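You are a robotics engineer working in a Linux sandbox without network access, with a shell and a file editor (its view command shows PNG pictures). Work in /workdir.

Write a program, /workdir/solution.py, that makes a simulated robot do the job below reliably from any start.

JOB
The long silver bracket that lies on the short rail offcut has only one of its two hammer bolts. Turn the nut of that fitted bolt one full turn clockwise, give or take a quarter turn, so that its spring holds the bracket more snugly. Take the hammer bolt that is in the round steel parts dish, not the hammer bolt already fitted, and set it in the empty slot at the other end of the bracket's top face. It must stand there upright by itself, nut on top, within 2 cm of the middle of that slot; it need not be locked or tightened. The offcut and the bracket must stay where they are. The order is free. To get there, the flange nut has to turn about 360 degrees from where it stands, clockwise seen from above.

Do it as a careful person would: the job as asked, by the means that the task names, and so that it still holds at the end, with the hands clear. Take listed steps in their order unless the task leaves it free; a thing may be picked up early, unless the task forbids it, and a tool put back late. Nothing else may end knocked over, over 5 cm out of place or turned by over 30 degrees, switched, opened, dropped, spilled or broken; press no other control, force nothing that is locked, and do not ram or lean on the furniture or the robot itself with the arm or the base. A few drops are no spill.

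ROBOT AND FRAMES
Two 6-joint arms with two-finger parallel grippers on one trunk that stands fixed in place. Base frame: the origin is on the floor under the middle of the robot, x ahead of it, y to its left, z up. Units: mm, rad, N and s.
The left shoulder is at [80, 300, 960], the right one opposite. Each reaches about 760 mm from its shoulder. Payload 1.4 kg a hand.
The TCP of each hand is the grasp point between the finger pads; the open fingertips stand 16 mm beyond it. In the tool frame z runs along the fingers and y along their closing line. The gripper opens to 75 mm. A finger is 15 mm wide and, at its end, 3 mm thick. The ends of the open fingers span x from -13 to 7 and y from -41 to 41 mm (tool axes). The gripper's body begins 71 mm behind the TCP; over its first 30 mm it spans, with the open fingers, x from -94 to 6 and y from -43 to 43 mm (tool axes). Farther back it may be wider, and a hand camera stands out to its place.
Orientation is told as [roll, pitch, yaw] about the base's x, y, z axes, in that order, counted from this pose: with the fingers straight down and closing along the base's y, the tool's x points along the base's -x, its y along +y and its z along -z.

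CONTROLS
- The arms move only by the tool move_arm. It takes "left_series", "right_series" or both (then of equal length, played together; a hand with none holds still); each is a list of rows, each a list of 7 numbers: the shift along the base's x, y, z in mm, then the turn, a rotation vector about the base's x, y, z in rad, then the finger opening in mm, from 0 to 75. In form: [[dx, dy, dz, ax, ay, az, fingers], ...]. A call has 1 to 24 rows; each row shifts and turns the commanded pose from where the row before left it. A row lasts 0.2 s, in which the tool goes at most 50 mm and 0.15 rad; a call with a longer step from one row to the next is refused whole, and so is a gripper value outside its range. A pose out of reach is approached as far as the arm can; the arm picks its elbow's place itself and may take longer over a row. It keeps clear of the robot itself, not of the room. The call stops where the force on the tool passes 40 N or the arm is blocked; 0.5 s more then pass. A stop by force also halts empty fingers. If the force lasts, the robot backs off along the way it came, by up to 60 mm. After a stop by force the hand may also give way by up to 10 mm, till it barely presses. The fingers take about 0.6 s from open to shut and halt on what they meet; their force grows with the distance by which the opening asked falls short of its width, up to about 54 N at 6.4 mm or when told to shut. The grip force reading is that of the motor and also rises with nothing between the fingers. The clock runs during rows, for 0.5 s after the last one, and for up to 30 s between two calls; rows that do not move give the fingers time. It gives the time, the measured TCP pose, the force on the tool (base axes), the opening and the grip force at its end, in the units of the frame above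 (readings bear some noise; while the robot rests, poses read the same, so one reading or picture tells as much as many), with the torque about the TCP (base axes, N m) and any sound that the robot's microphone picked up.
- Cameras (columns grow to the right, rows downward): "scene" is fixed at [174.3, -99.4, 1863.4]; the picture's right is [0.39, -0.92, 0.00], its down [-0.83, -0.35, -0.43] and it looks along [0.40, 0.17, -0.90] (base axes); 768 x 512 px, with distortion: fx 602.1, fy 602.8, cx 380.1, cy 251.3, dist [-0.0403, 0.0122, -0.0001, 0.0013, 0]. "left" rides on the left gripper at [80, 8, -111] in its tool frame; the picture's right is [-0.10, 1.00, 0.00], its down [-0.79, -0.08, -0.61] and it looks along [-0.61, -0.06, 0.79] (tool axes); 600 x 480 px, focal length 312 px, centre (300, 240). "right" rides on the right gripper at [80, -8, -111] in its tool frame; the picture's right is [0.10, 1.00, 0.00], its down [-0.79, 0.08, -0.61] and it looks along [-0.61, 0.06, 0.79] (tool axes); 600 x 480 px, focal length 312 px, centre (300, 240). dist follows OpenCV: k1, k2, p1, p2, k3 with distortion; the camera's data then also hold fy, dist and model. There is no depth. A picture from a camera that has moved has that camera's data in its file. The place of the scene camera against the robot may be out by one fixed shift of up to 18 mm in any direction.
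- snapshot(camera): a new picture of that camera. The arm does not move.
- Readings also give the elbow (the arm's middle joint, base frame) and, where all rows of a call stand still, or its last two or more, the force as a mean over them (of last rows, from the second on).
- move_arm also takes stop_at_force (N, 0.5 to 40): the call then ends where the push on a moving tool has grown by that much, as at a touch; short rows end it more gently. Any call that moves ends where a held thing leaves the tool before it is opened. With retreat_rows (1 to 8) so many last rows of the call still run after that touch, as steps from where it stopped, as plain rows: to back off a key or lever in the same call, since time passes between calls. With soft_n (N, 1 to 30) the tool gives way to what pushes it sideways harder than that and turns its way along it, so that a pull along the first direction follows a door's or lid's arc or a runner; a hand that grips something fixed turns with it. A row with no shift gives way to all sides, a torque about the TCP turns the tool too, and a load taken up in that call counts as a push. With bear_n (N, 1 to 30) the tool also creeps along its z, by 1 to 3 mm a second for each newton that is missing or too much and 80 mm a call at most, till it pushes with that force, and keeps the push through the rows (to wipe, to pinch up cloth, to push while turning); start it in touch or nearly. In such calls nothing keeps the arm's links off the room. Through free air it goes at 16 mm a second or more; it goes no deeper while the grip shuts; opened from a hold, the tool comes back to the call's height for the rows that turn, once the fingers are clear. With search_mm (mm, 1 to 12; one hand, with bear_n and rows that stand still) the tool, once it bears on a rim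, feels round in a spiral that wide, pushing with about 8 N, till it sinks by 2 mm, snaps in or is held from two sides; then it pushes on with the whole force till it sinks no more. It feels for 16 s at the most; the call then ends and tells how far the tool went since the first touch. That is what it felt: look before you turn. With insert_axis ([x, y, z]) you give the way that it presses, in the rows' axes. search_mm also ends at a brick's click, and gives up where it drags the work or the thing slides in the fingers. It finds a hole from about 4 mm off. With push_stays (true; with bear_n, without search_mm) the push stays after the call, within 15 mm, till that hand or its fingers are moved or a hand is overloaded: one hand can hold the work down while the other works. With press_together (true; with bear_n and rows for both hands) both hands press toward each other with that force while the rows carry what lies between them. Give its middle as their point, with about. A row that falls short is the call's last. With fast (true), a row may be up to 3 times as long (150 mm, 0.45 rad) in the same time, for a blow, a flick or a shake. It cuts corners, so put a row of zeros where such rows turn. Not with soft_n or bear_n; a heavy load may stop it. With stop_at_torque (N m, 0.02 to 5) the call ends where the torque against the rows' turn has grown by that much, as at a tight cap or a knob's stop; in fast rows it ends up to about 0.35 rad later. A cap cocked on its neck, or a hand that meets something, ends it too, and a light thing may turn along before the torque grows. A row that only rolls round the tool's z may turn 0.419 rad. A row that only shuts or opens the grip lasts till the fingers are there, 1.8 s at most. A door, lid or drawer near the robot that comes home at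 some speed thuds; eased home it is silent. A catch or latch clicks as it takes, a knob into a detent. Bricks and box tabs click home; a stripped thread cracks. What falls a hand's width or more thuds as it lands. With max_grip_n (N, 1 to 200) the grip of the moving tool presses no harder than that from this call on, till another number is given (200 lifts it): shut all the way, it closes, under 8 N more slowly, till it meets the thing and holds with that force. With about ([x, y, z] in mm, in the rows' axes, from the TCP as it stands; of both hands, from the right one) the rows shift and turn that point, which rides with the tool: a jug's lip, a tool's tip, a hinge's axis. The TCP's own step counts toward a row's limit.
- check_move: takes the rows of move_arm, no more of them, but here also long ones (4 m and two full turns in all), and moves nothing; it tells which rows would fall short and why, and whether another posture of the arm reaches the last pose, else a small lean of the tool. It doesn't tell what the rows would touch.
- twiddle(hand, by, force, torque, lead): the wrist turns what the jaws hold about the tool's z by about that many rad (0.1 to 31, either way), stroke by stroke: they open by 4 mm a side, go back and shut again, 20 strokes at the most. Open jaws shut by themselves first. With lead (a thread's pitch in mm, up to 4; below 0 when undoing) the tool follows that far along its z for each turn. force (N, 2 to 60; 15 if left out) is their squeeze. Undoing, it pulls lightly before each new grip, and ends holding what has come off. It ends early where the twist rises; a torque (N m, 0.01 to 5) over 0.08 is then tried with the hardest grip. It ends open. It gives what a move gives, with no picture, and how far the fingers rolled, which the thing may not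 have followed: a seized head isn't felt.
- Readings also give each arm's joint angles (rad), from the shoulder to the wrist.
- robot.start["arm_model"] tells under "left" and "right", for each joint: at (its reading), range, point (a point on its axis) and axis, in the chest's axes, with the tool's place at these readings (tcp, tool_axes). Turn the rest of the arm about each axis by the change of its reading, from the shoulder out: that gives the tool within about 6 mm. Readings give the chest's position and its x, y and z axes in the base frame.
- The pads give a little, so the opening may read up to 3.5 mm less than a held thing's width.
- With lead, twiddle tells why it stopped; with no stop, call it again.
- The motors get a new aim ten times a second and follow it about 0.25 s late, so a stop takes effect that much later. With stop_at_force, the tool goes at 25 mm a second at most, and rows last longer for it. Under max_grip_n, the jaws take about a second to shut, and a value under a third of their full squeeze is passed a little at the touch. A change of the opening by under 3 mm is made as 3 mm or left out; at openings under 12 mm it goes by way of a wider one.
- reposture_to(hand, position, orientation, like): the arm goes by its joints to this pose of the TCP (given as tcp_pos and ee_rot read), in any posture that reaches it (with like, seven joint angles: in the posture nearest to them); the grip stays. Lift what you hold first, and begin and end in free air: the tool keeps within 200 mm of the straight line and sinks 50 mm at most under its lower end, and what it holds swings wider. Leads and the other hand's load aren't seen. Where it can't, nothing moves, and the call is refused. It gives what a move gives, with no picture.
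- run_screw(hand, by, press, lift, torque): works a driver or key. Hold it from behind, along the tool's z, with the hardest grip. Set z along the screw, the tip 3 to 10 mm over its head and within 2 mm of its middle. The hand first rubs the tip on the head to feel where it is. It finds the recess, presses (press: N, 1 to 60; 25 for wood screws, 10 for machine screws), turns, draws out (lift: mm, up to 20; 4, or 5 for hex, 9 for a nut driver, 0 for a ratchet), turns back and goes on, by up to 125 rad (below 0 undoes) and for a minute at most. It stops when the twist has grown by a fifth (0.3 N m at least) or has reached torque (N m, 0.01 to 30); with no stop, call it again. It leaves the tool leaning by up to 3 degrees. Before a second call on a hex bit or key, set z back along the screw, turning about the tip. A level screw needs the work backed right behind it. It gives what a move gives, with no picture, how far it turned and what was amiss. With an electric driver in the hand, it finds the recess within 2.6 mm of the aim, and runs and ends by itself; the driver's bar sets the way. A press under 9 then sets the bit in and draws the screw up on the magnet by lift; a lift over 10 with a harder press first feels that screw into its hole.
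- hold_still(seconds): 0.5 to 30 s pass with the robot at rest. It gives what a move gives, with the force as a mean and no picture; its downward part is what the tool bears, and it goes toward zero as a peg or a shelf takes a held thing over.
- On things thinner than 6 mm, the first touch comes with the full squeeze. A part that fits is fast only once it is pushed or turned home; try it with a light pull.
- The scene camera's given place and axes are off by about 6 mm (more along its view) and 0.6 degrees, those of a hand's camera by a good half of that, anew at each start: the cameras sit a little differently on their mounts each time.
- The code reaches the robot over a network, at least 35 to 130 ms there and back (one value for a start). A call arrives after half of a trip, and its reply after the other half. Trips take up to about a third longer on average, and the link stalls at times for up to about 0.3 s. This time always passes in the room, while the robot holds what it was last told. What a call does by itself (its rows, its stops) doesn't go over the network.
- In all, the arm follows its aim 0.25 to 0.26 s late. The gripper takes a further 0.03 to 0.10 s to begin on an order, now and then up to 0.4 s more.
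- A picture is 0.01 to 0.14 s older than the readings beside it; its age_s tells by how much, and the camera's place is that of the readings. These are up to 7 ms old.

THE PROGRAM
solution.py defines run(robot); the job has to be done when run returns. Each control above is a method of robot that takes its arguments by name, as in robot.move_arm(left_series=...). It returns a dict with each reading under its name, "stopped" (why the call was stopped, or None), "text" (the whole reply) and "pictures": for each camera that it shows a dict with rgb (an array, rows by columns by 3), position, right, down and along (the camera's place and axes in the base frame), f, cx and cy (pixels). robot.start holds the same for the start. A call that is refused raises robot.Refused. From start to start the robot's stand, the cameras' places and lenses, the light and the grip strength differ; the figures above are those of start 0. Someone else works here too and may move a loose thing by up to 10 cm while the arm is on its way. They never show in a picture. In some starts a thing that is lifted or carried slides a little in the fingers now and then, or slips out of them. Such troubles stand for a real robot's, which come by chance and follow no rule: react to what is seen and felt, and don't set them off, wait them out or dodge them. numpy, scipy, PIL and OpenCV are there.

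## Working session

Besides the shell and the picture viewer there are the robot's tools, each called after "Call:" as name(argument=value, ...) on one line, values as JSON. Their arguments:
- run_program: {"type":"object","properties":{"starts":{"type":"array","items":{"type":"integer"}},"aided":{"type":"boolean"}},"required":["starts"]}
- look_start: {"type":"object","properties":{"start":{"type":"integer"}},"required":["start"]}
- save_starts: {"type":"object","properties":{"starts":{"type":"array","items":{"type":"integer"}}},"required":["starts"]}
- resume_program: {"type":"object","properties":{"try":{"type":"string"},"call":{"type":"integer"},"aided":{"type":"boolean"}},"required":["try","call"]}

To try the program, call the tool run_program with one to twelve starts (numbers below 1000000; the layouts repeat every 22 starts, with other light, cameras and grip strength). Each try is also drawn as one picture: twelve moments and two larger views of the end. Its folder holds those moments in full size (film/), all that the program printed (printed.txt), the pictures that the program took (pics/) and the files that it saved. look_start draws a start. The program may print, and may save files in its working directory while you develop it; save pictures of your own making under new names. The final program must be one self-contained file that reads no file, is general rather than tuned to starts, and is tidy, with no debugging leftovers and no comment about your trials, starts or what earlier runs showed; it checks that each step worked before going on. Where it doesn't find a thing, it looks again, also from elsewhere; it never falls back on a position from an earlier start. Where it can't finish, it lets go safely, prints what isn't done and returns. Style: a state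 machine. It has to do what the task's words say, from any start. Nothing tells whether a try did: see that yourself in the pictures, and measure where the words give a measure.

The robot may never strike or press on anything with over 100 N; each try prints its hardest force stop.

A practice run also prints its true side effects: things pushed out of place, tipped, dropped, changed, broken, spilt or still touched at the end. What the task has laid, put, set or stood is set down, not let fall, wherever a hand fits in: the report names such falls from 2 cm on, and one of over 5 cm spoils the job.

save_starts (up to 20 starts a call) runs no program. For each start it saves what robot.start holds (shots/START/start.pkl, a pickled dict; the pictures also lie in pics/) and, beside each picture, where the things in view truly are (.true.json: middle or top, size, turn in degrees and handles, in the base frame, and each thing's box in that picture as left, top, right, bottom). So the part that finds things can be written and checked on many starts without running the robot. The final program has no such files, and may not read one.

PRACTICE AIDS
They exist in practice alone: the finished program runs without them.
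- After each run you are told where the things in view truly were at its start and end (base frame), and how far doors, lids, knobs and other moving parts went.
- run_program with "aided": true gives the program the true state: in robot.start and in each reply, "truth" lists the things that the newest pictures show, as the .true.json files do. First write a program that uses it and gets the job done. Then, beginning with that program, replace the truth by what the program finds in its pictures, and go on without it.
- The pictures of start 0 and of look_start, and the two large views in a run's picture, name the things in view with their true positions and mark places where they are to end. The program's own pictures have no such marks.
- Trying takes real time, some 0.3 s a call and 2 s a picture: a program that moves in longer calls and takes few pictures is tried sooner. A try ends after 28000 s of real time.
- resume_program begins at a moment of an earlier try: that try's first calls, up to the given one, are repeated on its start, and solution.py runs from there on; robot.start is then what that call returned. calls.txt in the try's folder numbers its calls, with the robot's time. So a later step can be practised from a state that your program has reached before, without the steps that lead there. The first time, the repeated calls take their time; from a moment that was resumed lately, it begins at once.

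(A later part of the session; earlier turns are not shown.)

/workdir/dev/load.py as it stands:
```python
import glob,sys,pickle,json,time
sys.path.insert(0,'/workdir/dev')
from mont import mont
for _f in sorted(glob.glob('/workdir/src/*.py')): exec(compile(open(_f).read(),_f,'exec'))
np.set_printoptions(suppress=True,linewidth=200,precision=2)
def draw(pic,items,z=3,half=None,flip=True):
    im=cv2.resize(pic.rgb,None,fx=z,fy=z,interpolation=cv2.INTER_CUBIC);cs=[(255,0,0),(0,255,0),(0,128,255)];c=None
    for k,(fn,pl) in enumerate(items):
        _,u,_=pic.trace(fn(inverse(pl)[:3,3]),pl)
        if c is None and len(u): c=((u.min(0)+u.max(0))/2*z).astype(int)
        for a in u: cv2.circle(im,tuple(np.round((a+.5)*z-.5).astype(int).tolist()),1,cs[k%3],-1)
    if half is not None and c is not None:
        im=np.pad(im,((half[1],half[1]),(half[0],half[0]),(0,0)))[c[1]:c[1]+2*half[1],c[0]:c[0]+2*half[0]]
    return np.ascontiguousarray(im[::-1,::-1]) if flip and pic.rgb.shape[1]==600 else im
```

```bash
cd /workdir && cat src/30_vision.py src/40_arm.py
```

```text
# ---------------------------------------------------------------------------
# Vision: outlines are laid on the edges of a picture.
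# ---------------------------------------------------------------------------

DIRECTIONS = 12


class Picture:
    """One picture with its lens and its edges. Points are given in the camera's own axes."""

    def __init__(self, shot):
        self.rgb = np.asarray(shot["rgb"])
        self.camera = pose(shot["position"], np.column_stack([shot["right"], shot["down"], shot["along"]]))
        self.focal = np.array([shot["f"], shot.get("fy", shot["f"])], float)
        self.centre = np.array([shot["cx"], shot["cy"]], float) - 0.5
        self.distortion = np.asarray(shot.get("dist", np.zeros(5)), float)
        self.free = np.ones(self.rgb.shape[:2], np.uint8)
        self.slope_x, self.slope_y = colour_slopes(self.rgb)

    def project(self, points):
        depth = np.maximum(points[..., 2], 1.0)
        x, y = points[..., 0] / depth, points[..., 1] / depth
        k1, k2, p1, p2, k3 = self.distortion
        r2 = np.minimum(x * x + y * y, 2.0)
        gain = 1 + r2 * (k1 + r2 * (k2 + r2 * k3))
        bent = np.stack([x * gain + 2 * p1 * x * y + p2 * (r2 + 2 * x * x),
                         y * gain + 2 * p2 * x * y + p1 * (r2 + 2 * y * y)], axis=-1)
        return bent * self.focal + self.centre

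    def cover(self, points):
        """Marks the part of the picture behind these points as hidden."""
        hull = cv2.convexHull(np.round(self.project(points)).astype(np.int32))
        cv2.fillConvexPoly(self.free, hull, 0)
        cv2.polylines(self.free, [hull], True, 0, 5)

    def trace(self, outline, placement):
        """Points, pixels and pixel normals of the part of an outline that is in view."""
        points = apply(placement, outline[:, :3])
        pixels = self.project(points)
        tangents = self.project(points + 0.1 * outline[:, 3:] @ placement[:3, :3].T) - pixels
        normals = tangents[:, ::-1] * (-1, 1) / (np.linalg.norm(tangents, axis=1, keepdims=True) + 1e-9)
        inside = (points[:, 2] > 20) & (pixels > 3).all(axis=1) & (pixels < np.array(self.free.shape[::-1]) - 4).all(axis=1)
        column, row = np.round(pixels[inside]).astype(int).T
        inside[inside] = self.free[row, column] > 0
        return points[inside], pixels[inside], normals[inside]

    def nearest_edges(self, pixels, normals, width):
        """For each pixel, how far along its normal the best edge lies, and how good it is (0 to 1)."""
        steps = np.linspace(-2 * width - 1, 2 * width + 1, int(8 * width) + 9)
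        spots = (pixels[:, None] + steps[:, None] * normals[:, None]).astype(np.float32)
        slope_x, slope_y = (cv2.remap(slope, spots, None, cv2.INTER_CUBIC) for slope in (self.slope_x, self.slope_y))
        nx, ny = normals[:, 0, None, None], normals[:, 1, None, None]
        across = np.linalg.norm(slope_x * nx + slope_y * ny, axis=2)
        along = np.linalg.norm(slope_y * nx - slope_x * ny, axis=2)
        before, here, after = across[:, :-2], across[:, 1:-1], across[:, 2:]
        places = steps[1:-1] + (steps[1] - steps[0]) * 0.5 * (before - after) / np.minimum(before - 2 * here + after, -1e-6)
        merit = here ** 2 / (here ** 2 + 3 * along[:, 1:-1] ** 2 + 1e-6) * here / (here + 8)
        merit *= (here >= before) & (here > after)
        merit *= np.exp(-0.5 * (places / width) ** 2)
        best = np.arange(len(pixels)), merit.argmax(axis=1)
        return np.where(merit[best] > 0, places[best], 0), merit[best]

    @cached_property
    def edge_maps(self):
        return edge_maps(self.slope_x, self.slope_y)


def colour_slopes(rgb):
    smooth = cv2.GaussianBlur(rgb.astype(np.float32), (0, 0), 0.7)
    return cv2.Sobel(smooth, -1, 1, 0, scale=0.125), cv2.Sobel(smooth, -1, 0, 1, scale=0.125)


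def edge_maps(slope_x, slope_y):
    """For each edge direction, how much more edge there is near a pixel than in its surroundings."""
    xx, yy, xy = ((a * b).sum(axis=2) for a, b in ((slope_x, slope_x), (slope_y, slope_y), (slope_x, slope_y)))
    strength, direction = np.sqrt(np.hypot(xx - yy, 2 * xy)), 0.5 * np.arctan2(2 * xy, xx - yy)
    maps = []
    for k in range(DIRECTIONS):
        edges = (strength / (strength + 15) * np.cos(direction - k * np.pi / DIRECTIONS) ** 8).astype(np.float32)
        maps.append(cv2.GaussianBlur(edges, (0, 0), 1.3) - cv2.GaussianBlur(edges, (0, 0), 7))
    return np.array(maps)


def shift_scores(maps, pixels, normals, reach):
    """How well the pixels lie on edges of their own direction, for every shift within reach (columns, rows)."""
    kinds = np.round(np.arctan2(normals[:, 1], normals[:, 0]) * DIRECTIONS / np.pi).astype(int) % DIRECTIONS
    scores = np.zeros((2 * reach[1] + 1, 2 * reach[0] + 1), np.float32)
    for kind, (column, row) in zip(kinds, np.round(pixels).astype(int) - reach):
        part = maps[kind, max(row, 0):max(row + len(scores), 0), max(column, 0):max(column + scores.shape[1], 0)]
        scores[max(-row, 0):, max(-column, 0):][:part.shape[0], :part.shape[1]] += part
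    return scores


def best_shift(scores):
    row, column = np.unravel_index(scores.argmax(), scores.shape)
    return scores[row, column], np.array([column, row]) - np.array(scores.shape[::-1]) // 2


def slides(frame, spreads):
    """Ways in which a thing may be out of place: shifts along a frame's axes, one spread each."""
    return np.hstack([(frame[:3, :3] * spreads).T, np.zeros((3, 3))])


def swings(frame, spreads):
    """Likewise, turns about a frame's axes."""
    axes = (frame[:3, :3] * spreads).T
    return np.hstack([np.cross(frame[:3, 3], axes), axes])


def displaced(placement, doubts, amounts):
    """The placement after these amounts of each doubt, turning about its own origin for accuracy."""
    twist = amounts @ doubts
    return moved(placement, np.r_[twist[:3] + np.cross(twist[3:], placement[:3, 3]), twist[3:]])


def pixel_rates(picture, points, doubts):
    """How the pixels of the points move with each doubt: points by doubts by 2."""
    motion = doubts[:, :3] + np.cross(doubts[:, 3:], points[:, None])
    return (picture.project(points[:, None] + 1e-3 * motion) - picture.project(points)[:, None]) * 1e3


Fit = namedtuple("Fit", "placement quality points")


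def refine(picture, outline_from, guess, doubts, amounts=None, widths=(3, 2, 1.5, 1, 1, 0.8, 0.8)):
    """Moves a guessed placement (thing in camera) within its doubts till the outline lies on edges."""
    amounts = np.zeros(len(doubts)) if amounts is None else amounts
    for count, width in enumerate(widths):
        placement = displaced(guess, doubts, amounts)
        if count % 3 == 0:
            outline = outline_from(inverse(placement)[:3, 3])
        points, pixels, normals = picture.trace(outline, placement)
        if len(points) < 20:
            return Fit(placement, 0.0, 0)
        gaps, merit = picture.nearest_edges(pixels, normals, width)
        rates = np.einsum("pdi,pi->pd", pixel_rates(picture, points, doubts), normals)
        step = np.zeros(len(doubts))
        for _ in range(4):
            weights = merit / (1 + ((gaps - rates @ step) / (0.6 * width)) ** 2) / width ** 2
            step = np.linalg.solve(rates.T @ (rates * weights[:, None]) + np.eye(len(doubts)),
                                   rates.T @ (weights * gaps) - amounts)
        amounts = amounts + step
    return Fit(displaced(guess, doubts, amounts), float(merit.mean()), len(points))


def locate(picture, outline_from, guess, doubts, trials=12, finalists=4):
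    """Like refine, for a guess that may be many pixels out: tries ever closer about the best placements so far."""
    random = np.random.default_rng(0)
    outline = outline_from(inverse(guess)[:3, 3])
    points = picture.trace(outline, guess)[0]
    if len(points) < 20:
        return Fit(guess, 0.0, 0)
    drift = pixel_rates(picture, points, doubts).mean(axis=0)
    reach = np.clip(3.5 * np.linalg.norm(drift, axis=0), 4, 140).astype(int)
    undo = np.linalg.pinv(drift)

    def attempt(amounts, reach):
        _, pixels, normals = picture.trace(outline, displaced(guess, doubts, amounts))
        score, shift = best_shift(shift_scores(picture.edge_maps, pixels, normals, reach))
        return score, amounts + shift @ undo

    def stir(spread):
        amounts = spread * random.normal(size=len(doubts))
        return amounts - amounts @ drift @ undo

    found = sorted((attempt(stir(1.3 * (trial > 0)), reach) for trial in range(trials)), key=lambda entry: -entry[0])
    fits = []
    for best in found[:finalists]:
        for spread in np.geomspace(0.8, 0.2, trials):
            best = max(best, attempt(best[1] + stir(spread), np.minimum(reach, 12)), key=lambda entry: entry[0])
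        fits.append(refine(picture, outline_from, guess, doubts, best[1], (4, 3, 2, 1.5, 1, 1, 0.8, 0.8)))
    return max(fits, key=lambda fit: fit.quality * np.sqrt(fit.points))


def best_turn(picture, outline_from, placement, angles):
    """The turn about a thing's upright axis at which an outline lies best on edges."""
    merits = []
    for angle in angles:
        candidate = placement @ level((0, 0, 0), angle)
        _, pixels, normals = picture.trace(outline_from(inverse(candidate)[:3, 3]), candidate)
        merits.append(picture.nearest_edges(pixels, normals, 0.8)[1].sum() / (len(pixels) + 8) if len(pixels) else 0.0)
    return angles[int(np.argmax(merits))]


class Survey:
    """The scene camera's picture redrawn as a map of one level plane in front of the robot."""

    CELL = 2.0
    MIDDLE, HALF = np.array([600.0, 0.0]), np.array([150, 250])

    def __init__(self, picture, height):
        self.picture, self.height = picture, height
        x, y = np.meshgrid(*(middle + self.CELL * np.arange(-half, half + 1) for middle, half in zip(self.MIDDLE, self.HALF)))
        pixels = picture.project(apply(inverse(picture.camera), np.dstack([x, y, np.full_like(x, height)])))
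        self.rgb = cv2.remap(picture.rgb, pixels.astype(np.float32), None, cv2.INTER_LINEAR, borderMode=cv2.BORDER_REPLICATE)
        self.maps = edge_maps(*colour_slopes(self.rgb))

    def search(self, outline, yaws):
        """The best level poses of an outline's flat top, the best first."""
        found = []
        for yaw in yaws:
            rotation = turn(yaw * EZ)[:2, :2]
            normals = outline[:, [4, 3]] * (-1, 1) @ rotation.T
            scores = shift_scores(self.maps, outline[:, :2] @ rotation.T / self.CELL + self.HALF, normals, self.HALF)
            score, shift = best_shift(scores)
            found.append((score, level([*(self.MIDDLE + self.CELL * shift), self.height], yaw)))
        return [place for _, place in sorted(found, key=lambda entry: -entry[0])]


def settle_on_bench(picture, outline_from, place, height_spread):
    """Refines a level pose in the scene camera's picture."""
    guess = inverse(picture.camera) @ place
    doubts = np.vstack([slides(guess, [15, 15, height_spread]), swings(guess, [0, 0, 4 * DEG])])
    fit = locate(picture, outline_from, guess, doubts, trials=10, finalists=2)
    return fit._replace(placement=picture.camera @ fit.placement)


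def find_rail(picture):
    top = rail_outline(np.array([-100.0, 0, 1000]))
    top = top[(top[:, 2] > -16) & (top[:, 2] < 6)]
    places = Survey(picture, BENCH_HEIGHT - BENCH_Z - 4).search(top, np.arange(-180, 180, 2.5) * DEG)
    return max((settle_on_bench(picture, rail_outline, shifted(place, 4 * EZ), 15) for place in places[:4]),
               key=lambda fit: fit.quality)


def find_dish(picture, bench):
    rim = arc((0, 0, 0), DISH_RIM_RADIUS - 1, 0, 6.2, 90)
    place = Survey(picture, bench + DISH_RIM_Z).search(rim, [0.0])[0]
    return settle_on_bench(picture, dish_outline, shifted(place, -DISH_RIM_Z * EZ), 3)


# ---------------------------------------------------------------------------
# Arms
# ---------------------------------------------------------------------------

class Trouble(Exception):
    """A step did not work."""


class Kinematics:
    """One arm's joints, from the robot's own model."""

    JOINTS = [0, 1, 3, 4, 5, 6]
    ELBOW, LEAST_BEND, EASY_BEND, LIMIT_MARGIN = 2, 0.3, 0.75, 0.05

    def __init__(self, model, chest):
        self.home = np.array(model["at"])[self.JOINTS]
        self.points = apply(chest, model["point"])[self.JOINTS]
        self.axes = np.array(model["axis"])[self.JOINTS] @ chest[:3, :3].T
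        self.axes /= np.linalg.norm(self.axes, axis=1, keepdims=True)
        self.tool = chest @ pose(model["tcp"], Rotation.from_matrix(np.array(model["tool_axes"]).T).as_matrix())
        self.limits = np.array(model["range"])[self.JOINTS] + (self.LIMIT_MARGIN, -self.LIMIT_MARGIN)
        self.limits[self.ELBOW, 0] = self.LEAST_BEND

    def forward(self, angles):
        """The tool's pose and the Jacobian."""
        chain, points, axes = np.eye(4), [], []
        for point, axis, change in zip(self.points, self.axes, angles - self.home):
            points.append(apply(chain, point))
            axes.append(chain[:3, :3] @ axis)
            chain = chain @ turned(np.eye(4), change * axis, point)
        tool = chain @ self.tool
        return tool, np.hstack([np.cross(axes, tool[:3, 3] - points), axes]).T

    def solve(self, goal, angles):
        """The joint angles for a pose, sought from the given ones on; None where the arm does not reach it."""
        weights = np.array([1, 1, 1, 200, 200, 200])
        for _ in range(25):
            tool, jacobian = self.forward(angles)
            error, jacobian = offset(tool, goal) * weights, jacobian * weights[:, None]
            if np.linalg.norm(error) < 0.2:
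                return angles
            step = np.linalg.solve(jacobian.T @ jacobian + 20 * np.eye(6), jacobian.T @ error)
            angles = np.clip(angles + step / max(1.0, abs(step).max() / 0.4), *self.limits.T)
        return None


class Calibration:
    """A Kalman filter for what the readings miss.

    Its state is an offset in each joint of each arm, and the shift and turn between the robot's
    frame and the one in which the scene camera has placed the things. The job works in the latter.
    """

    JOINT_SPREAD = np.array([0.6, 0.6, 1.3, 2.2, 2.2, 2.8]) * DEG
    FRAME_SPREAD = np.array([11, 11, 9, 0.3 * DEG, 0.3 * DEG, 0.8 * DEG])
    PLAY = np.array([1.1, 1.3, 0.8, 0.3 * DEG, 0.4 * DEG, 0.4 * DEG])
    PIVOT = np.array([550, 0, BENCH_HEIGHT])

    def __init__(self):
        self.state = np.zeros(18)
        self.covariance = np.diag(np.r_[self.JOINT_SPREAD, self.JOINT_SPREAD, self.FRAME_SPREAD] ** 2)

    def effects(self, name, tool, jacobian):
        """How the state shifts and turns a tool."""
        frame = np.eye(6)
        frame[:3, 3:] = np.cross(np.eye(3), tool[:3, 3] - self.PIVOT).T
        return np.hstack([jacobian * (name == "left"), jacobian * (name == "right"), frame])

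    def uncertainty(self, effects):
        return effects @ self.covariance @ effects.T + np.diag(self.PLAY ** 2)

    def update(self, effects, error):
        gain = self.covariance @ effects.T @ np.linalg.inv(self.uncertainty(effects))
        self.state += gain @ (error - effects @ self.state)
        self.covariance -= 0.8 * gain @ effects @ self.covariance


def between(start, goals, spacing):
    """Evenly spaced poses from the start through the goals; a radian counts as 200 mm."""
    poses = []
    for goal in goals:
        step = offset(start, goal)
        count = int(max(np.linalg.norm(step[:3]), 200 * np.linalg.norm(step[3:])) / spacing) + 1
        poses += [moved(start, step * k / count) for k in range(1, count + 1)]
        start = goal
    return poses


class Hand:
    """One arm with its gripper and camera. Poses given to or by it are true ones, not readings."""

    FRICTION = np.array([3.5, 14, 6, 4, 6, 4]) / 1000
    SAG_PER_LEVER = np.array([0, 1.4, 1.6, 10, 10, 10]) / 1e5

    def __init__(self, robot, name, calibration):
        self.robot, self.name, self.calibration = robot, name, calibration
        start = robot.start
        chest = pose(start["chest position"], np.array(start["chest axes"]).T)
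        self.kinematics = Kinematics(start["arm_model"][name], chest)
        self.shoulder = self.kinematics.points[1]
        self.rest = hand_pose(self.shoulder + (250, 0, 80), 30 * DEG, 0)
        self.remainder = np.zeros(6)
        self.leads, self.bears_bolt = np.outer([-1, 1], self.FRICTION), False
        self.take_readings(start)
        self.aim, self.jaws = self.reading, min(self.opening, 75.0)
        self.mount = self.given_mount = inverse(self.reading) @ Picture(start["pictures"][name]).camera

    # --- Where it is

    def take_readings(self, reply):
        rotation = Rotation.from_euler("xyz", reply[self.name + "_ee_rot"]).as_matrix()
        self.reading = pose(reply[self.name + "_tcp_pos"], rotation @ FINGERS_DOWN)
        self.opening = reply[self.name + "_opening"]
        self.angles = np.array(reply[self.name + "_joint angles"])[Kinematics.JOINTS]

    def effects(self, angles):
        return self.calibration.effects(self.name, *self.kinematics.forward(angles))

    def error_at(self, angles):
        return self.effects(angles) @ self.calibration.state + self.remainder

    @property
    def tool(self):
        return moved(self.reading, self.error_at(self.angles))

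    @property
    def camera(self):
        return self.tool @ self.mount

    def bearing(self, spot):
        x, y, _ = spot - self.shoulder
        return np.arctan2(y, x)

    def angles_for(self, goal, angles):
        for _ in range(2):
            if angles is not None:
                angles = self.kinematics.solve(moved(goal, -self.error_at(angles)), angles)
        return angles

    def reaches(self, goal):
        angles = self.angles_for(goal, self.kinematics.home)
        return angles is not None and angles[Kinematics.ELBOW] > Kinematics.EASY_BEND

    # --- Moving

    def send(self, aims):
        """Plays one row for each aim."""
        for first in range(0, len(aims), 24):
            part = aims[first:first + 24]
            rows = [[*map(float, offset(a, b)), float(self.jaws)] for a, b in zip([self.aim] + part, part)]
            reply = self.robot.move_arm(**{self.name + "_series": rows})
            self.take_readings(reply)
            self.aim = part[-1]
            if reply["stopped"] or "out of reach" in reply["text"]:
                self.aim = self.reading
                raise Trouble(f"the {self.name} arm stopped short: {reply['stopped'] or 'out of reach'}")

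    def move(self, *goals, pace=25.0, jaws=None, learning=0.0):
        """Goes through the goals at pace mm a row; each joint is led by as much as friction and load hold it back."""
        start, angles, aims = self.reading, self.angles, []
        for goal in between(self.tool, goals, 40):
            angles = self.angles_for(goal, angles)
            if angles is None:
                raise Trouble(f"the {self.name} arm does not reach that far")
            end, jacobian = moved(goal, -self.error_at(angles)), self.kinematics.forward(angles)[1]
            way = np.clip(np.linalg.solve(jacobian, offset(start, end)) / 0.003, -1, 1)
            shares = np.array([1 - way, 1 + way]) / 2
            lead = jacobian @ ((shares * self.leads).sum(axis=0) + self.bears_bolt * self.SAG_PER_LEVER * jacobian[2])
            aims += [moved(end, lead)] if aims else [moved(start, lead), moved(end, lead)]
            start = end
        self.jaws = self.jaws if jaws is None else jaws
        self.send(between(self.aim, aims[:1], 25) + between(aims[0], aims[1:], pace) + aims[-1:])
        self.leads += learning * shares * np.clip(np.linalg.solve(jacobian, offset(self.reading, end)), -0.015, 0.015)

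    def settle(self, goal, tolerance, point, rounds=8):
        """Creeps till a point of the tool lies where the goal has it, and tells whether it does."""
        def is_there():
            return np.linalg.norm((apply(goal, point) - apply(self.tool, point)) / tolerance) < 1

        for _ in range(rounds):
            if not is_there():
                self.move(goal, pace=3, learning=0.2)
        return is_there()

    def relax(self):
        """Stops pushing and carrying, so that nothing springs away when the jaws open."""
        self.bears_bolt = False
        self.move(self.tool)

    def set_jaws(self, jaws):
        self.jaws = jaws
        self.send([self.aim] * 3)

    # --- Looking

    def look(self):
        """A new picture, with the gripper's own parts marked as hiding the view."""
        for _ in range(4):
            before = self.reading
            self.take_readings(self.robot.hold_still(seconds=0.5))
            if np.linalg.norm(offset(before, self.reading)[:3]) < 0.5:
                break
        picture = Picture(self.robot.snapshot(camera=self.name)["pictures"][self.name])
        if self.mount is self.given_mount:
            self.find_mount(picture)
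        self.cover_gripper(picture)
        return picture

    def cover_gripper(self, picture):
        to_camera = inverse(self.mount)
        for side in (-1, 1):
            corners = finger_corners(self.opening, side)
            root = [(x, side * (self.opening / 2 + y), -64) for x, y in ((-70, 0), (7, 0), (7, 30))]
            picture.cover(apply(to_camera, np.vstack([corners[:5], root[:2]])))
            picture.cover(apply(to_camera, np.vstack([corners[4:], root])))
        picture.cover(apply(to_camera, [(x, y, z) for x in (-90, 10) for y in (-70, 70) for z in (-60, -100)]))

    def find_mount(self, picture):
        """Finds where the camera sits on the gripper, from the outline of the open fingers."""
        guess = inverse(self.given_mount)
        doubts = np.vstack([slides(guess, [3, 3, 3]), swings(np.eye(4), [0.25 * DEG] * 3)])
        fit = locate(picture, lambda eye: finger_outline(self.opening), guess, doubts, trials=12)
        self.mount = inverse(fit.placement)
        return fit

    def in_camera(self, place):
        return inverse(self.camera) @ place

    def doubts(self):
        """The ways in which the room may be out of place in this hand's camera."""
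        base_at_tcp = self.in_camera(pose(self.tool[:3, 3]))
        motions = np.vstack([slides(base_at_tcp, np.ones(3)), swings(base_at_tcp, np.ones(3))])
        spreads = np.linalg.cholesky(self.calibration.uncertainty(self.effects(self.angles)) + np.diag(2 * Calibration.PLAY) ** 2)
        return spreads.T @ motions

    def learn(self, place, placement):
        """Corrects the readings so that a thing at a known place appears as it was seen."""
        effects, error = self.effects(self.angles), offset(self.reading, place @ inverse(placement) @ inverse(self.mount))
        self.calibration.update(effects, error)
        self.remainder = error - effects @ self.calibration.state
```

```bash
cd /workdir && cat src/50_job.py; cat dev/hooks.py dev/show.py
```

```text
# ---------------------------------------------------------------------------
# The job
# ---------------------------------------------------------------------------

FULL_TURN, SIXTH = 2 * np.pi, np.pi / 3
FINGER_CORNER = FINGER[2] * (1, 0, 1)
GRIP_Z = 39.3
WIDE, AROUND_BOLT, AROUND_NUT, SHUT = 75, 54, 44, 0
OPENING_ON_FLATS = (15.0, 17.9)
ENTRY_PITCH = 5 * DEG
NEAR_END = np.array([-HEAD_HALF[0], 0, 0])
ENTRY_X = -SLOT_HALF[0] + 1.8

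Grip = namedtuple("Grip", "hand tilt heading")


def grip_pose(foot, tilt, heading, lift=0.0):
    """The pose in which the fingers' lowest corners take an upright bolt's nut just above its flange."""
    tool = hand_pose((0, 0, 0), tilt, heading)
    corner = foot + (GRIP_Z + lift) * EZ + turn(heading * EZ) @ EX * (0.14 * tilt / DEG - 6.2)
    return shifted(tool, corner - apply(tool, FINGER_CORNER))


def entry_pose(slot, held, x, z):
    """The tool's pose that puts the head's near end, dipped a little, at this place of the slot."""
    return slot @ pose((x, 0, z), turn(-ENTRY_PITCH * EY)) @ pose(-NEAR_END) @ inverse(held)


def facing_away(held):
    """The same bolt in the tool's frame, with its x pointing away from the hand."""
    return held if held[2, 0] > 0 else held @ level((0, 0, 0), np.pi)


class Job:
    def __init__(self, robot):
        self.robot = robot
        calibration = Calibration()
        self.hands = [Hand(robot, name, calibration) for name in ("left", "right")]
        self.hand = None
        self.rail = self.dish = self.bolt = self.held = self.grip = self.nut = None
        self.first_nut_yaw = self.nut_yaw = None
        self.sweep = self.spare_phase = 0.0

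    @property
    def nut_turned(self):
        return 0.0 if self.nut_yaw is None else self.first_nut_yaw - self.nut_yaw

    def fitted_foot(self):
        """Where the foot of a loose bolt would be whose nut stood where the fitted nut does."""
        return apply(self.rail, (0, 0, FITTED_FOOT_Z - NUT_PITCH * self.nut_turned / FULL_TURN))

    def slot_for(self, tool):
        """The empty slot's frame, with x pointing away from this hand."""
        return self.rail @ level(SLOT, 0 if tool[:3, 2] @ self.rail[:3, 0] > 0 else np.pi)

    # --- Looking

    def see_rail(self, picture):
        hand = self.hand
        fit = locate(picture, rail_outline, hand.in_camera(self.rail), hand.doubts(), trials=40)
        if fit.quality < 0.33 or fit.points < 60:
            raise Trouble("the rail is not where it was")
        hand.learn(self.rail, fit.placement)

    def see_fitted_nut(self):
        hand = self.hand
        picture = hand.look()
        self.see_rail(picture)
        fits = []
        for yaw in np.arange(4) * SIXTH / 4:
            guess = hand.in_camera(level(self.fitted_foot(), yaw))
            doubts = np.vstack([slides(guess, [1, 1, 0.7]), swings(guess, [0, 0, 10 * DEG])])
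            fits.append(refine(picture, visible(flange, stud, nut_at(0)), guess, doubts))
        fit = max(fits, key=lambda fit: fit.quality)
        if fit.quality < 0.25:
            raise Trouble("the fitted nut is not seen")
        seen = hand.camera @ fit.placement
        self.nut = (seen[:3, 3] + self.fitted_foot()) / 2
        if self.nut_yaw is None:
            self.first_nut_yaw = self.nut_yaw = yaw_of(seen)
        self.nut_yaw += wrap(yaw_of(seen) - self.nut_yaw, SIXTH)

    def see_dish(self, picture):
        hand = self.hand
        guess = hand.in_camera(self.dish)
        fit = locate(picture, dish_outline, guess, np.vstack([slides(guess, [12, 12, 3]), swings(guess, [DEG, DEG, 0])]), trials=20)
        if fit.quality < 0.35:
            raise Trouble("the dish is not where it was")
        self.dish = level((hand.camera @ fit.placement)[:3, 3], 0)

    def see_standing_bolt(self, picture, spread, *details):
        hand = self.hand
        in_dish = inverse(self.dish) @ self.bolt

        def outline_from(eye):
            outline = visible(washer, flange, stud, *details)(eye)
            return outline[over_rim(apply(in_dish, outline[:, :3]), apply(in_dish, eye), 3)]

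        guess = hand.in_camera(self.bolt)
        doubts = np.vstack([slides(guess, [spread, spread, min(spread, 2)]), swings(guess, [0.7 * DEG, 0.7 * DEG, 0])])
        fit = locate(picture, outline_from, guess, doubts, trials=12, finalists=6)
        if fit.quality < 0.28:
            raise Trouble("the spare bolt is not where it was")
        self.bolt = level((hand.camera @ fit.placement)[:3, 3], yaw_of(self.bolt))
        return fit.placement

    def see_bolt_turns(self, picture, placement):
        yaw = best_turn(picture, visible(hammer_head), placement, np.arange(-90, 90, 3) * DEG)
        fits = []
        for phase in np.arange(4) * SIXTH / 4:
            guess = placement @ level((0, 0, 0), phase)
            doubts = np.vstack([slides(guess, [0.5, 0.5, 0.5]), swings(guess, [0, 0, 10 * DEG])])
            fits.append(refine(picture, visible(flange, stud, nut_at(0)), guess, doubts))
        phase = yaw_of(inverse(placement) @ max(fits, key=lambda fit: fit.quality).placement)
        self.bolt = self.bolt @ level((0, 0, 0), yaw)
        self.spare_phase = wrap(phase - yaw, SIXTH)

    def see_held_bolt(self, picture, loose):
        hand = self.hand
        to_camera = inverse(hand.mount)
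        guess, at_nut = to_camera @ self.held, to_camera @ pose(apply(self.held, GRIP_Z * EZ))
        doubts = loose * np.vstack([slides(at_nut, [1, 0.3, 1]), swings(at_nut, np.array([0.7, 1.5, 0.7]) * DEG),
                                    swings(guess, [0, 0, DEG])])
        on_rail = inverse(self.rail) @ hand.tool @ self.held

        def outline_from(eye):
            outline = visible(washer, flange, stud, nut_at(self.spare_phase), hammer_head)(eye)
            x, y, z = apply(on_rail, outline[:, :3]).T
            return outline[(z > 0) | (np.hypot(x - SLOT[0], y - SLOT[1]) > 40)]

        fit = locate(picture, outline_from, guess, doubts, trials=16, finalists=5)
        if fit.quality < 0.28:
            raise Trouble("the bolt is not seen in the fingers")
        self.held = hand.mount @ fit.placement
        for hull in bolt_hulls():
            picture.cover(apply(fit.placement, hull))

    def see_bolt_at_slot(self):
        """The held bolt's pose in the slot's frame."""
        picture = self.hand.look()
        self.see_held_bolt(picture, 1)
        self.see_rail(picture)
        return inverse(self.slot_for(self.hand.tool)) @ self.hand.tool @ self.held

    # --- Planning

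    def is_clear(self, hand, tool):
        """Whether the hand's camera stays off the bench, the rail and the dish."""
        camera = apply(tool, hand.mount[:3, 3])
        x, y, z = apply(inverse(self.rail), camera)
        to_rail = np.linalg.norm(np.maximum([abs(x + 4) - 54, abs(y) - 150, z], 0))
        to_bolt = np.linalg.norm(np.maximum([np.hypot(x, y) - WASHER_RADIUS, z - 30], 0))
        u, v, w = apply(inverse(self.dish), camera)
        to_dish = np.linalg.norm(np.maximum([np.hypot(u, v) - DISH_RIM_RADIUS, w - DISH_RIM_Z], 0))
        return min(to_rail, to_bolt, to_dish, z - BENCH_Z) > 30

    def can_hold(self, hand, *tools):
        return all(self.is_clear(hand, tool) and hand.reaches(tool) for tool in tools)

    def easiest_tilt(self, hand, poses_at, least):
        """The least tilt at which the hand can take all of these poses, or None."""
        return next((tilt for tilt in np.arange(least, 70 * DEG, 2 * DEG) if self.can_hold(hand, *poses_at(tilt))), None)

    def plan_stroke(self):
        """The grip and the sweep of the next stroke; strokes lie about the line from the shoulder."""
        hand, foot = self.hand, self.fitted_foot()
        middle = hand.bearing(foot) + 5 * DEG
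        heading = middle + SIXTH / 2 + wrap(self.nut_yaw - middle - SIXTH / 2, SIXTH)
        sweep = min(heading - middle + SIXTH / 2, FULL_TURN - self.nut_turned)
        tilt = self.easiest_tilt(hand, lambda tilt: [grip_pose(foot, tilt, heading - part) for part in (0, sweep)], 40 * DEG)
        if tilt is None:
            raise Trouble("the fitted nut is out of reach")
        return Grip(hand, tilt, heading), sweep

    def plan_pick(self):
        """The grip on the spare bolt's nut with which one hand gets it to the slot most easily."""
        def poses(tilt, heading):
            grip = grip_pose(self.bolt[:3, 3], tilt, heading)
            slot, held = self.slot_for(grip), facing_away(inverse(grip) @ self.bolt)
            return grip, shifted(grip, 80 * EZ), entry_pose(slot, held, ENTRY_X, 0), entry_pose(slot, held, ENTRY_X, -SLOT_DEPTH)

        headings = wrap(yaw_of(self.bolt) + self.spare_phase, SIXTH) + np.arange(-1, 2) * SIXTH
        grips = [Grip(hand, self.easiest_tilt(hand, lambda tilt: poses(tilt, heading), 42 * DEG), heading)
                 for hand in self.hands for heading in headings]
        grips = [grip for grip in grips if grip.tilt is not None]
        if not grips:
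            raise Trouble("no hand reaches both the spare bolt and the slot")
        return min(grips, key=lambda grip: grip.tilt + 0.3 * abs(grip.heading))

    # --- Moving

    def nearest_hand(self, spot):
        return min(self.hands, key=lambda hand: np.linalg.norm(spot - hand.shoulder))

    def take_hand(self, hand):
        """Sends the other hand to rest and brings this one up to where its moves begin."""
        if hand is not self.hand:
            self.rest_hand()
            self.hand = hand
            hand.move(hand.rest, jaws=WIDE)

    def rest_hand(self):
        hand = self.hand
        if hand:
            rise = max(20, self.rail[2, 3] + 100 - hand.tool[2, 3])
            hand.move(shifted(hand.tool, rise * EZ - 40 * turn(hand.bearing(hand.tool[:3, 3]) * EZ) @ EX), hand.rest)
            hand.set_jaws(WIDE)
            self.hand = None

    def view(self, spot, back, up, least_tilt, swing=0.0):
        """A picture of a spot, taken with the TCP so far before and above it."""
        hand = self.hand
        heading = hand.bearing(spot) + swing
        place = spot - back * turn(heading * EZ) @ EX + up * EZ
        tilt = self.easiest_tilt(hand, lambda tilt: [hand_pose(place, tilt, heading)], least_tilt)
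        if tilt is None:
            raise Trouble(f"the {hand.name} hand gets no view of the work")
        hand.move(hand_pose(place, tilt, heading))
        return hand.look()

    def is_on_flats(self):
        return OPENING_ON_FLATS[0] < self.hand.opening < OPENING_ON_FLATS[1]

    # --- States. Each returns the next one.

    def survey(self):
        picture = Picture(self.robot.start["pictures"]["scene"])
        self.rail = find_rail(picture).placement
        self.dish = find_dish(picture, self.rail[2, 3] + BENCH_Z).placement
        return self.find_nut

    def find_nut(self):
        self.take_hand(self.nearest_hand(self.rail[:3, 3]))
        hand, foot = self.hand, self.fitted_foot()
        self.see_rail(self.view(self.rail[:3, 3], 80, 110, 35 * DEG, 10 * DEG))
        hand.move(grip_pose(foot, 42 * DEG, hand.bearing(foot) - 20 * DEG, 30), pace=20)
        self.see_fitted_nut()
        return self.grip_nut

    def grip_nut(self):
        hand = self.hand
        self.grip, self.sweep = self.plan_stroke()
        _, tilt, heading = self.grip
        hand.move(grip_pose(self.nut, tilt, heading, 4), pace=15, jaws=AROUND_NUT)
        for _ in range(4):
            self.see_fitted_nut()
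            heading += wrap(self.nut_yaw - 2 * DEG - heading, SIXTH)
            if hand.settle(grip_pose(self.nut, tilt, heading), (2.0, 1.3, 1.3), FINGER_CORNER):
                hand.set_jaws(SHUT)
                if self.is_on_flats():
                    return self.turn_nut
                hand.set_jaws(AROUND_NUT)
        raise Trouble("the fingers do not get the nut by its flats")

    def turn_nut(self):
        hand, start = self.hand, self.hand.tool
        for half in (0, 1):
            before = hand.tool
            hand.move(*(turned(start, -self.sweep * (half + k / 6) / 2 * EZ, self.nut) for k in range(1, 7)), pace=20)
            if not self.is_on_flats():
                break
            self.nut_yaw += offset(before, hand.tool)[5]
        hand.relax()
        hand.set_jaws(AROUND_NUT)
        self.see_fitted_nut()
        return self.grip_nut if self.nut_turned < FULL_TURN - 15 * DEG else self.find_bolt

    def find_bolt(self):
        self.take_hand(self.nearest_hand(self.dish[:3, 3]))
        self.see_rail(self.view(apply(self.rail, SLOT), 160, 100, 40 * DEG))
        picture = self.view(self.dish[:3, 3], 50, 165, 35 * DEG)
        self.see_dish(picture)
        self.bolt = shifted(self.dish, DISH_FLOOR_Z * EZ)
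        self.see_standing_bolt(picture, 20)
        picture = self.view(self.bolt[:3, 3], 25, 90, 48 * DEG, 8 * DEG)
        self.see_bolt_turns(picture, self.see_standing_bolt(picture, 4))
        self.grip = self.plan_pick()
        return self.grip_bolt

    def grip_bolt(self):
        hand, tilt, heading = self.grip
        if hand is not self.hand:
            self.take_hand(hand)
            hand.move(grip_pose(self.bolt[:3, 3], tilt, heading, 130))
        for lift, spread in ((45, 5), (16, 2.5)):
            hand.move(grip_pose(self.bolt[:3, 3], tilt, heading, lift), jaws=AROUND_BOLT, pace=10)
            self.see_standing_bolt(hand.look(), spread, nut_at(self.spare_phase))
        for _ in range(8):
            hand.settle(grip_pose(self.bolt[:3, 3], tilt, heading), (1.8, 1.3, 1.1), FINGER_CORNER)
            self.see_standing_bolt(hand.look(), 1.2, nut_at(self.spare_phase))
            if hand.settle(grip_pose(self.bolt[:3, 3], tilt, heading), (2.4, 1.8, 1.5), FINGER_CORNER, rounds=0):
                hand.set_jaws(SHUT)
                if self.is_on_flats():
                    self.held = facing_away(inverse(hand.tool) @ self.bolt)
                    self.held[1, 3] -= apply(self.held, GRIP_Z * EZ)[1]
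                    return self.carry
                hand.set_jaws(AROUND_BOLT)
        raise Trouble("the fingers do not get the spare bolt by its nut")

    def carry(self):
        hand = self.hand
        hand.bears_bolt = True
        hand.move(shifted(hand.tool, 45 * EZ), pace=8, learning=0.2)
        self.see_held_bolt(hand.look(), 3)
        entry = entry_pose(self.slot_for(hand.tool), self.held, ENTRY_X - 22, 20)
        hand.move(shifted(hand.tool, (entry[2, 3] + 8 - hand.tool[2, 3]) * EZ), entry, pace=15)
        self.see_bolt_at_slot()
        return self.insert

    def insert(self):
        hand = self.hand
        slot = self.slot_for(hand.tool)
        hand.move(entry_pose(slot, self.held, ENTRY_X, 7), pace=3, learning=0.2)
        for _ in range(12):
            bolt = self.see_bolt_at_slot()
            near, far = apply(bolt, NEAR_END), apply(bolt, -NEAR_END)
            if near[2] < -SLOT_DEPTH + 1.5 and far[2] < -2:
                return self.release
            x, z = (ENTRY_X - 1.5, near[2] + 1.5) if near[2] < -1.5 else (ENTRY_X, 3.0)
            hand.settle(entry_pose(slot, self.held, x, z), (1.2, 0.8, 2.5), apply(self.held, NEAR_END), rounds=3)
            hand.move(entry_pose(slot, self.held, x, -SLOT_DEPTH - 10), pace=2)
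        raise Trouble("the head does not go into the slot")

    def release(self):
        hand = self.hand
        hand.relax()
        hand.set_jaws(AROUND_BOLT)
        self.held = None
        self.bolt = self.rail @ level(SLOT - SLOT_DEPTH * EZ, 0)
        hand.move(shifted(hand.tool, 35 * EZ - 15 * hand.tool[:3, 2]), pace=6)
        picture = hand.look()
        self.see_rail(picture)
        self.see_standing_bolt(picture, 2)
        self.rest_hand()
        return None


def run(robot):
    job = Job(robot)
    state = job.survey
    try:
        while state:
            state = state()
    except Trouble as trouble:
        print("Not done:", trouble)


import pickle, time, traceback
np.set_printoptions(suppress=True,linewidth=200,precision=2)
LOG=[];CUR={};OUT=[]
class Rec:
    def __init__(s,r): s._r=r;s.start=r.start;s.Refused=r.Refused;s.last=r.start;s.truth=r.start.get('truth');s.n=0
    def __getattr__(s,n):
        f=getattr(s._r,n)
        def g(**kw):
            e={'hands':{h.name:dict(aim=h.aim.copy(),error=h.error_at(h.angles),mount=h.mount.copy(),given=h.given_mount.copy(),opening=h.opening,leads=h.leads.copy()) for h in CUR['job'].hands},
               'job':{k:(v.copy() if isinstance(v,np.ndarray) else v) for k,v in vars(CUR['job']).items() if isinstance(v,(np.ndarray,float,int))}}
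            o=f(**kw);s.n+=1
            if 'clock' in o and 'left_opening' in o: s.last=o
            if 'truth' in o: s.truth=o['truth']
            e.update({k:v for k,v in o.items() if k!='pictures'})
            e['call']=n;e['kw']=kw;e['pics']=o.get('pictures',{});e['n']=s.n;e['state']=CUR.get('state')
            if o.get('stopped'): note('STOPPED',o['stopped'])
            if 'sound' in o['text'] or 'hear' in o['text']: note('SOUND',[l for l in o['text'].split('\n') if 'sound' in l or 'hear' in l])
            LOG.append(e);return o
        return g
def note(*a): OUT.append(' '.join(['[%d]'%CUR['r'].n]+['%.2f'%x if isinstance(x,float) else str(x) for x in a]))
def tr(name): return [t for t in (CUR['r'].truth or []) if t['name']==name]
def is_fitted(t):
    r=tr('rail offcut');return bool(r) and abs(t['centre'][1]-r[0]['centre'][1])<8 and abs(t['centre'][2]-962)<3
def truth_bolt(fitted=False): return [(t['centre'],t['yaw'],t['tilt']) for t in tr('hammer bolt') if is_fitted(t)==fitted]
def truth_nut(): return [t['now'] for t in tr('flange nut')]
def FT():
    n=CUR['job'].hand.name;l=CUR['r'].last;return l[n+'_ft_force'],l[n+'_moment']
def spy(cls,name,after=None,before=None):
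    f=getattr(cls,name,None)
    if f is None: return
    def g(s,*a,**k):
        if before: before(s,*a,**k)
        try: o=f(s,*a,**k)
        except Trouble as t:
            if not getattr(t,'told',0): t.told=1;note('TROUBLE in',name,t,Q())
            raise
        if after: after(s,o,*a,**k)
        return o
    g.__name__=name;setattr(cls,name,g)
_refine=refine;FITS=[]
def refine(*a,**k): f=_refine(*a,**k);FITS.append(f);return f
_locate=locate
def locate(*a,**k):
    n=len(FITS);f=_locate(*a,**k);del FITS[n:];FITS.append(f);return f
def Q():
    f=max(FITS,key=lambda f:f.quality) if FITS else None;del FITS[:]
    return 'q %.2f/%d'%(f.quality,f.points) if f else ''
def six(e): return '%s %s'%(np.round(e[:3],1),np.round(e[3:]/DEG,1))
spy(Job,'__init__',lambda s,o,*a:CUR.update(job=s))
def _st(name): return lambda s,*a:(CUR.update(state=name),note('==',name))
for _n in 'survey find_nut grip_nut turn_nut find_bolt grip_bolt carry insert release check recover give_up finish'.split(): spy(Job,_n,before=_st(_n))
spy(Hand,'find_mount',lambda s,o,*a:note('mount',Q(),six(offset(s.given_mount,s.mount))))
spy(Hand,'learn',lambda s,o,*a:note('rail',Q(),'surprise',six(s.error_at(s.angles)-CUR['e0']),'err',six(s.error_at(s.angles))),lambda s,*a:CUR.update(e0=s.error_at(s.angles)))
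spy(Job,'see_fitted_nut',lambda s,o:note('nut',Q(),np.round(s.nut-s.fitted_foot(),1),'turned %.1f'%(s.nut_turned/DEG),truth_nut(),truth_bolt(1)))
spy(Job,'see_dish',lambda s,o,*a:note('dish',Q(),s.dish[:3,3]))
spy(Job,'see_standing_bolt',lambda s,o,*a:note('bolt',Q(),s.bolt[:3,3],'vs slot',apply(inverse(s.rail),s.bolt[:3,3])-SLOT,truth_bolt()))
spy(Job,'see_bolt_turns',lambda s,o,*a:note('turns',Q(),yaw_of(s.bolt)/DEG,s.spare_phase/DEG))
spy(Job,'see_held_bolt',lambda s,o,*a:note('held',Q(),apply(s.held,GRIP_Z*EZ),turn_of(s.held[:3,:3]@CUR['h0'][:3,:3].T)/DEG,s.hand.opening,truth_bolt()),lambda s,*a:CUR.update(h0=s.held))
spy(Job,'see_bolt_at_slot',lambda s,b:note('AT SLOT',apply(b,NEAR_END),apply(b,-NEAR_END),turn_of(b[:3,:3])/DEG,*FT()))
spy(Job,'plan_pick',lambda s,g:note('plan',g.hand.name,g.tilt/DEG,g.heading/DEG))
spy(Job,'plan_stroke',lambda s,g:note('stroke',g[0].tilt/DEG,g[0].heading/DEG,g[1]/DEG))
spy(Hand,'settle',lambda s,o,goal,tol,p,**k:note('settle',o,apply(s.tool,p)-apply(goal,p),'elbow %.2f'%s.angles[2]))
spy(Hand,'set_jaws',lambda s,o,j:note('jaws',j,s.opening,*FT(),truth_bolt(CUR['state'].endswith('nut'))))
spy(Hand,'move',lambda s,o,*g,**k:note('moved',six(offset(g[-1],s.tool)),'elbow %.2f'%s.angles[2],*FT()) if not k.get('learning') or CUR['state'] in('carry','insert') else 0)
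_run=run
def run(robot):
    del LOG[:];del OUT[:]
    r=CUR['r']=Rec(robot)
    try: _run(r)
    except Exception: note(traceback.format_exc());raise
    finally:
        pickle.dump(dict(start=r.start,log=LOG),open('log.pkl','wb'));open('notes.txt','w').write('\n'.join(OUT)+'\n')
from load import *
def note(*a): pass
_C={}
def rundir(run):
    a=run.split('.');return glob.glob('/workdir/runs/%03d_start%s'%(int(a[0]),a[1] if len(a)>1 else '*'))[0]
def log(run):
    if run not in _C:
        _C.clear();_C[run]=pickle.load(open(rundir(run)+'/log.pkl','rb'))['log']
    return _C[run]
def shot(run,n):
    L=log(run);e=L[n-1];nx=L[min(n,len(L)-1)];nm=list(e['pics'])[0];p=Picture(e['pics'][nm])
    if nm=='scene': return p,p.camera,nx['job'],None,e
    h=nx['hands'][nm];tool=moved(p.camera@inverse(h['given']),h['error'])
    return p,tool@h['mount'],nx['job'],h,e
def render(run,n,z=2,what='rbhd'):
    p,cam,j,h,e=shot(run,n);it=[];c=inverse(cam)
    if 'r' in what: it.append((rail_outline,c@j['rail']))
    full=visible(washer,flange,stud,nut_at(j['spare_phase']),hammer_head)
    if e['state'] in('carry','insert','release','align','lower') and 'held' in j and h: it.append((full,inverse(h['mount'])@j['held']))
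    elif 'bolt' in j: it.append((full,c@j['bolt']))
    if 'd' in what: it.append((dish_outline,c@j['dish']))
    im=draw(p,it,z=z);cv2.putText(im,'%s:%d'%(run,n),(10,im.shape[0]-10),0,.7,(255,0,255),2);return im
if __name__=='__main__':
    z=float(sys.argv[1]);top=int(sys.argv[2]);ims=[render(*(lambda a:(a[0],int(a[1])))(a.split(':')),z=z)[int(top*z):] for a in sys.argv[3:]]
    mont([np.ascontiguousarray(i) for i in ims],'/workdir/v/a.png',max(1,min(len(ims),int(1850//ims[0].shape[1]))),flip=False)
```

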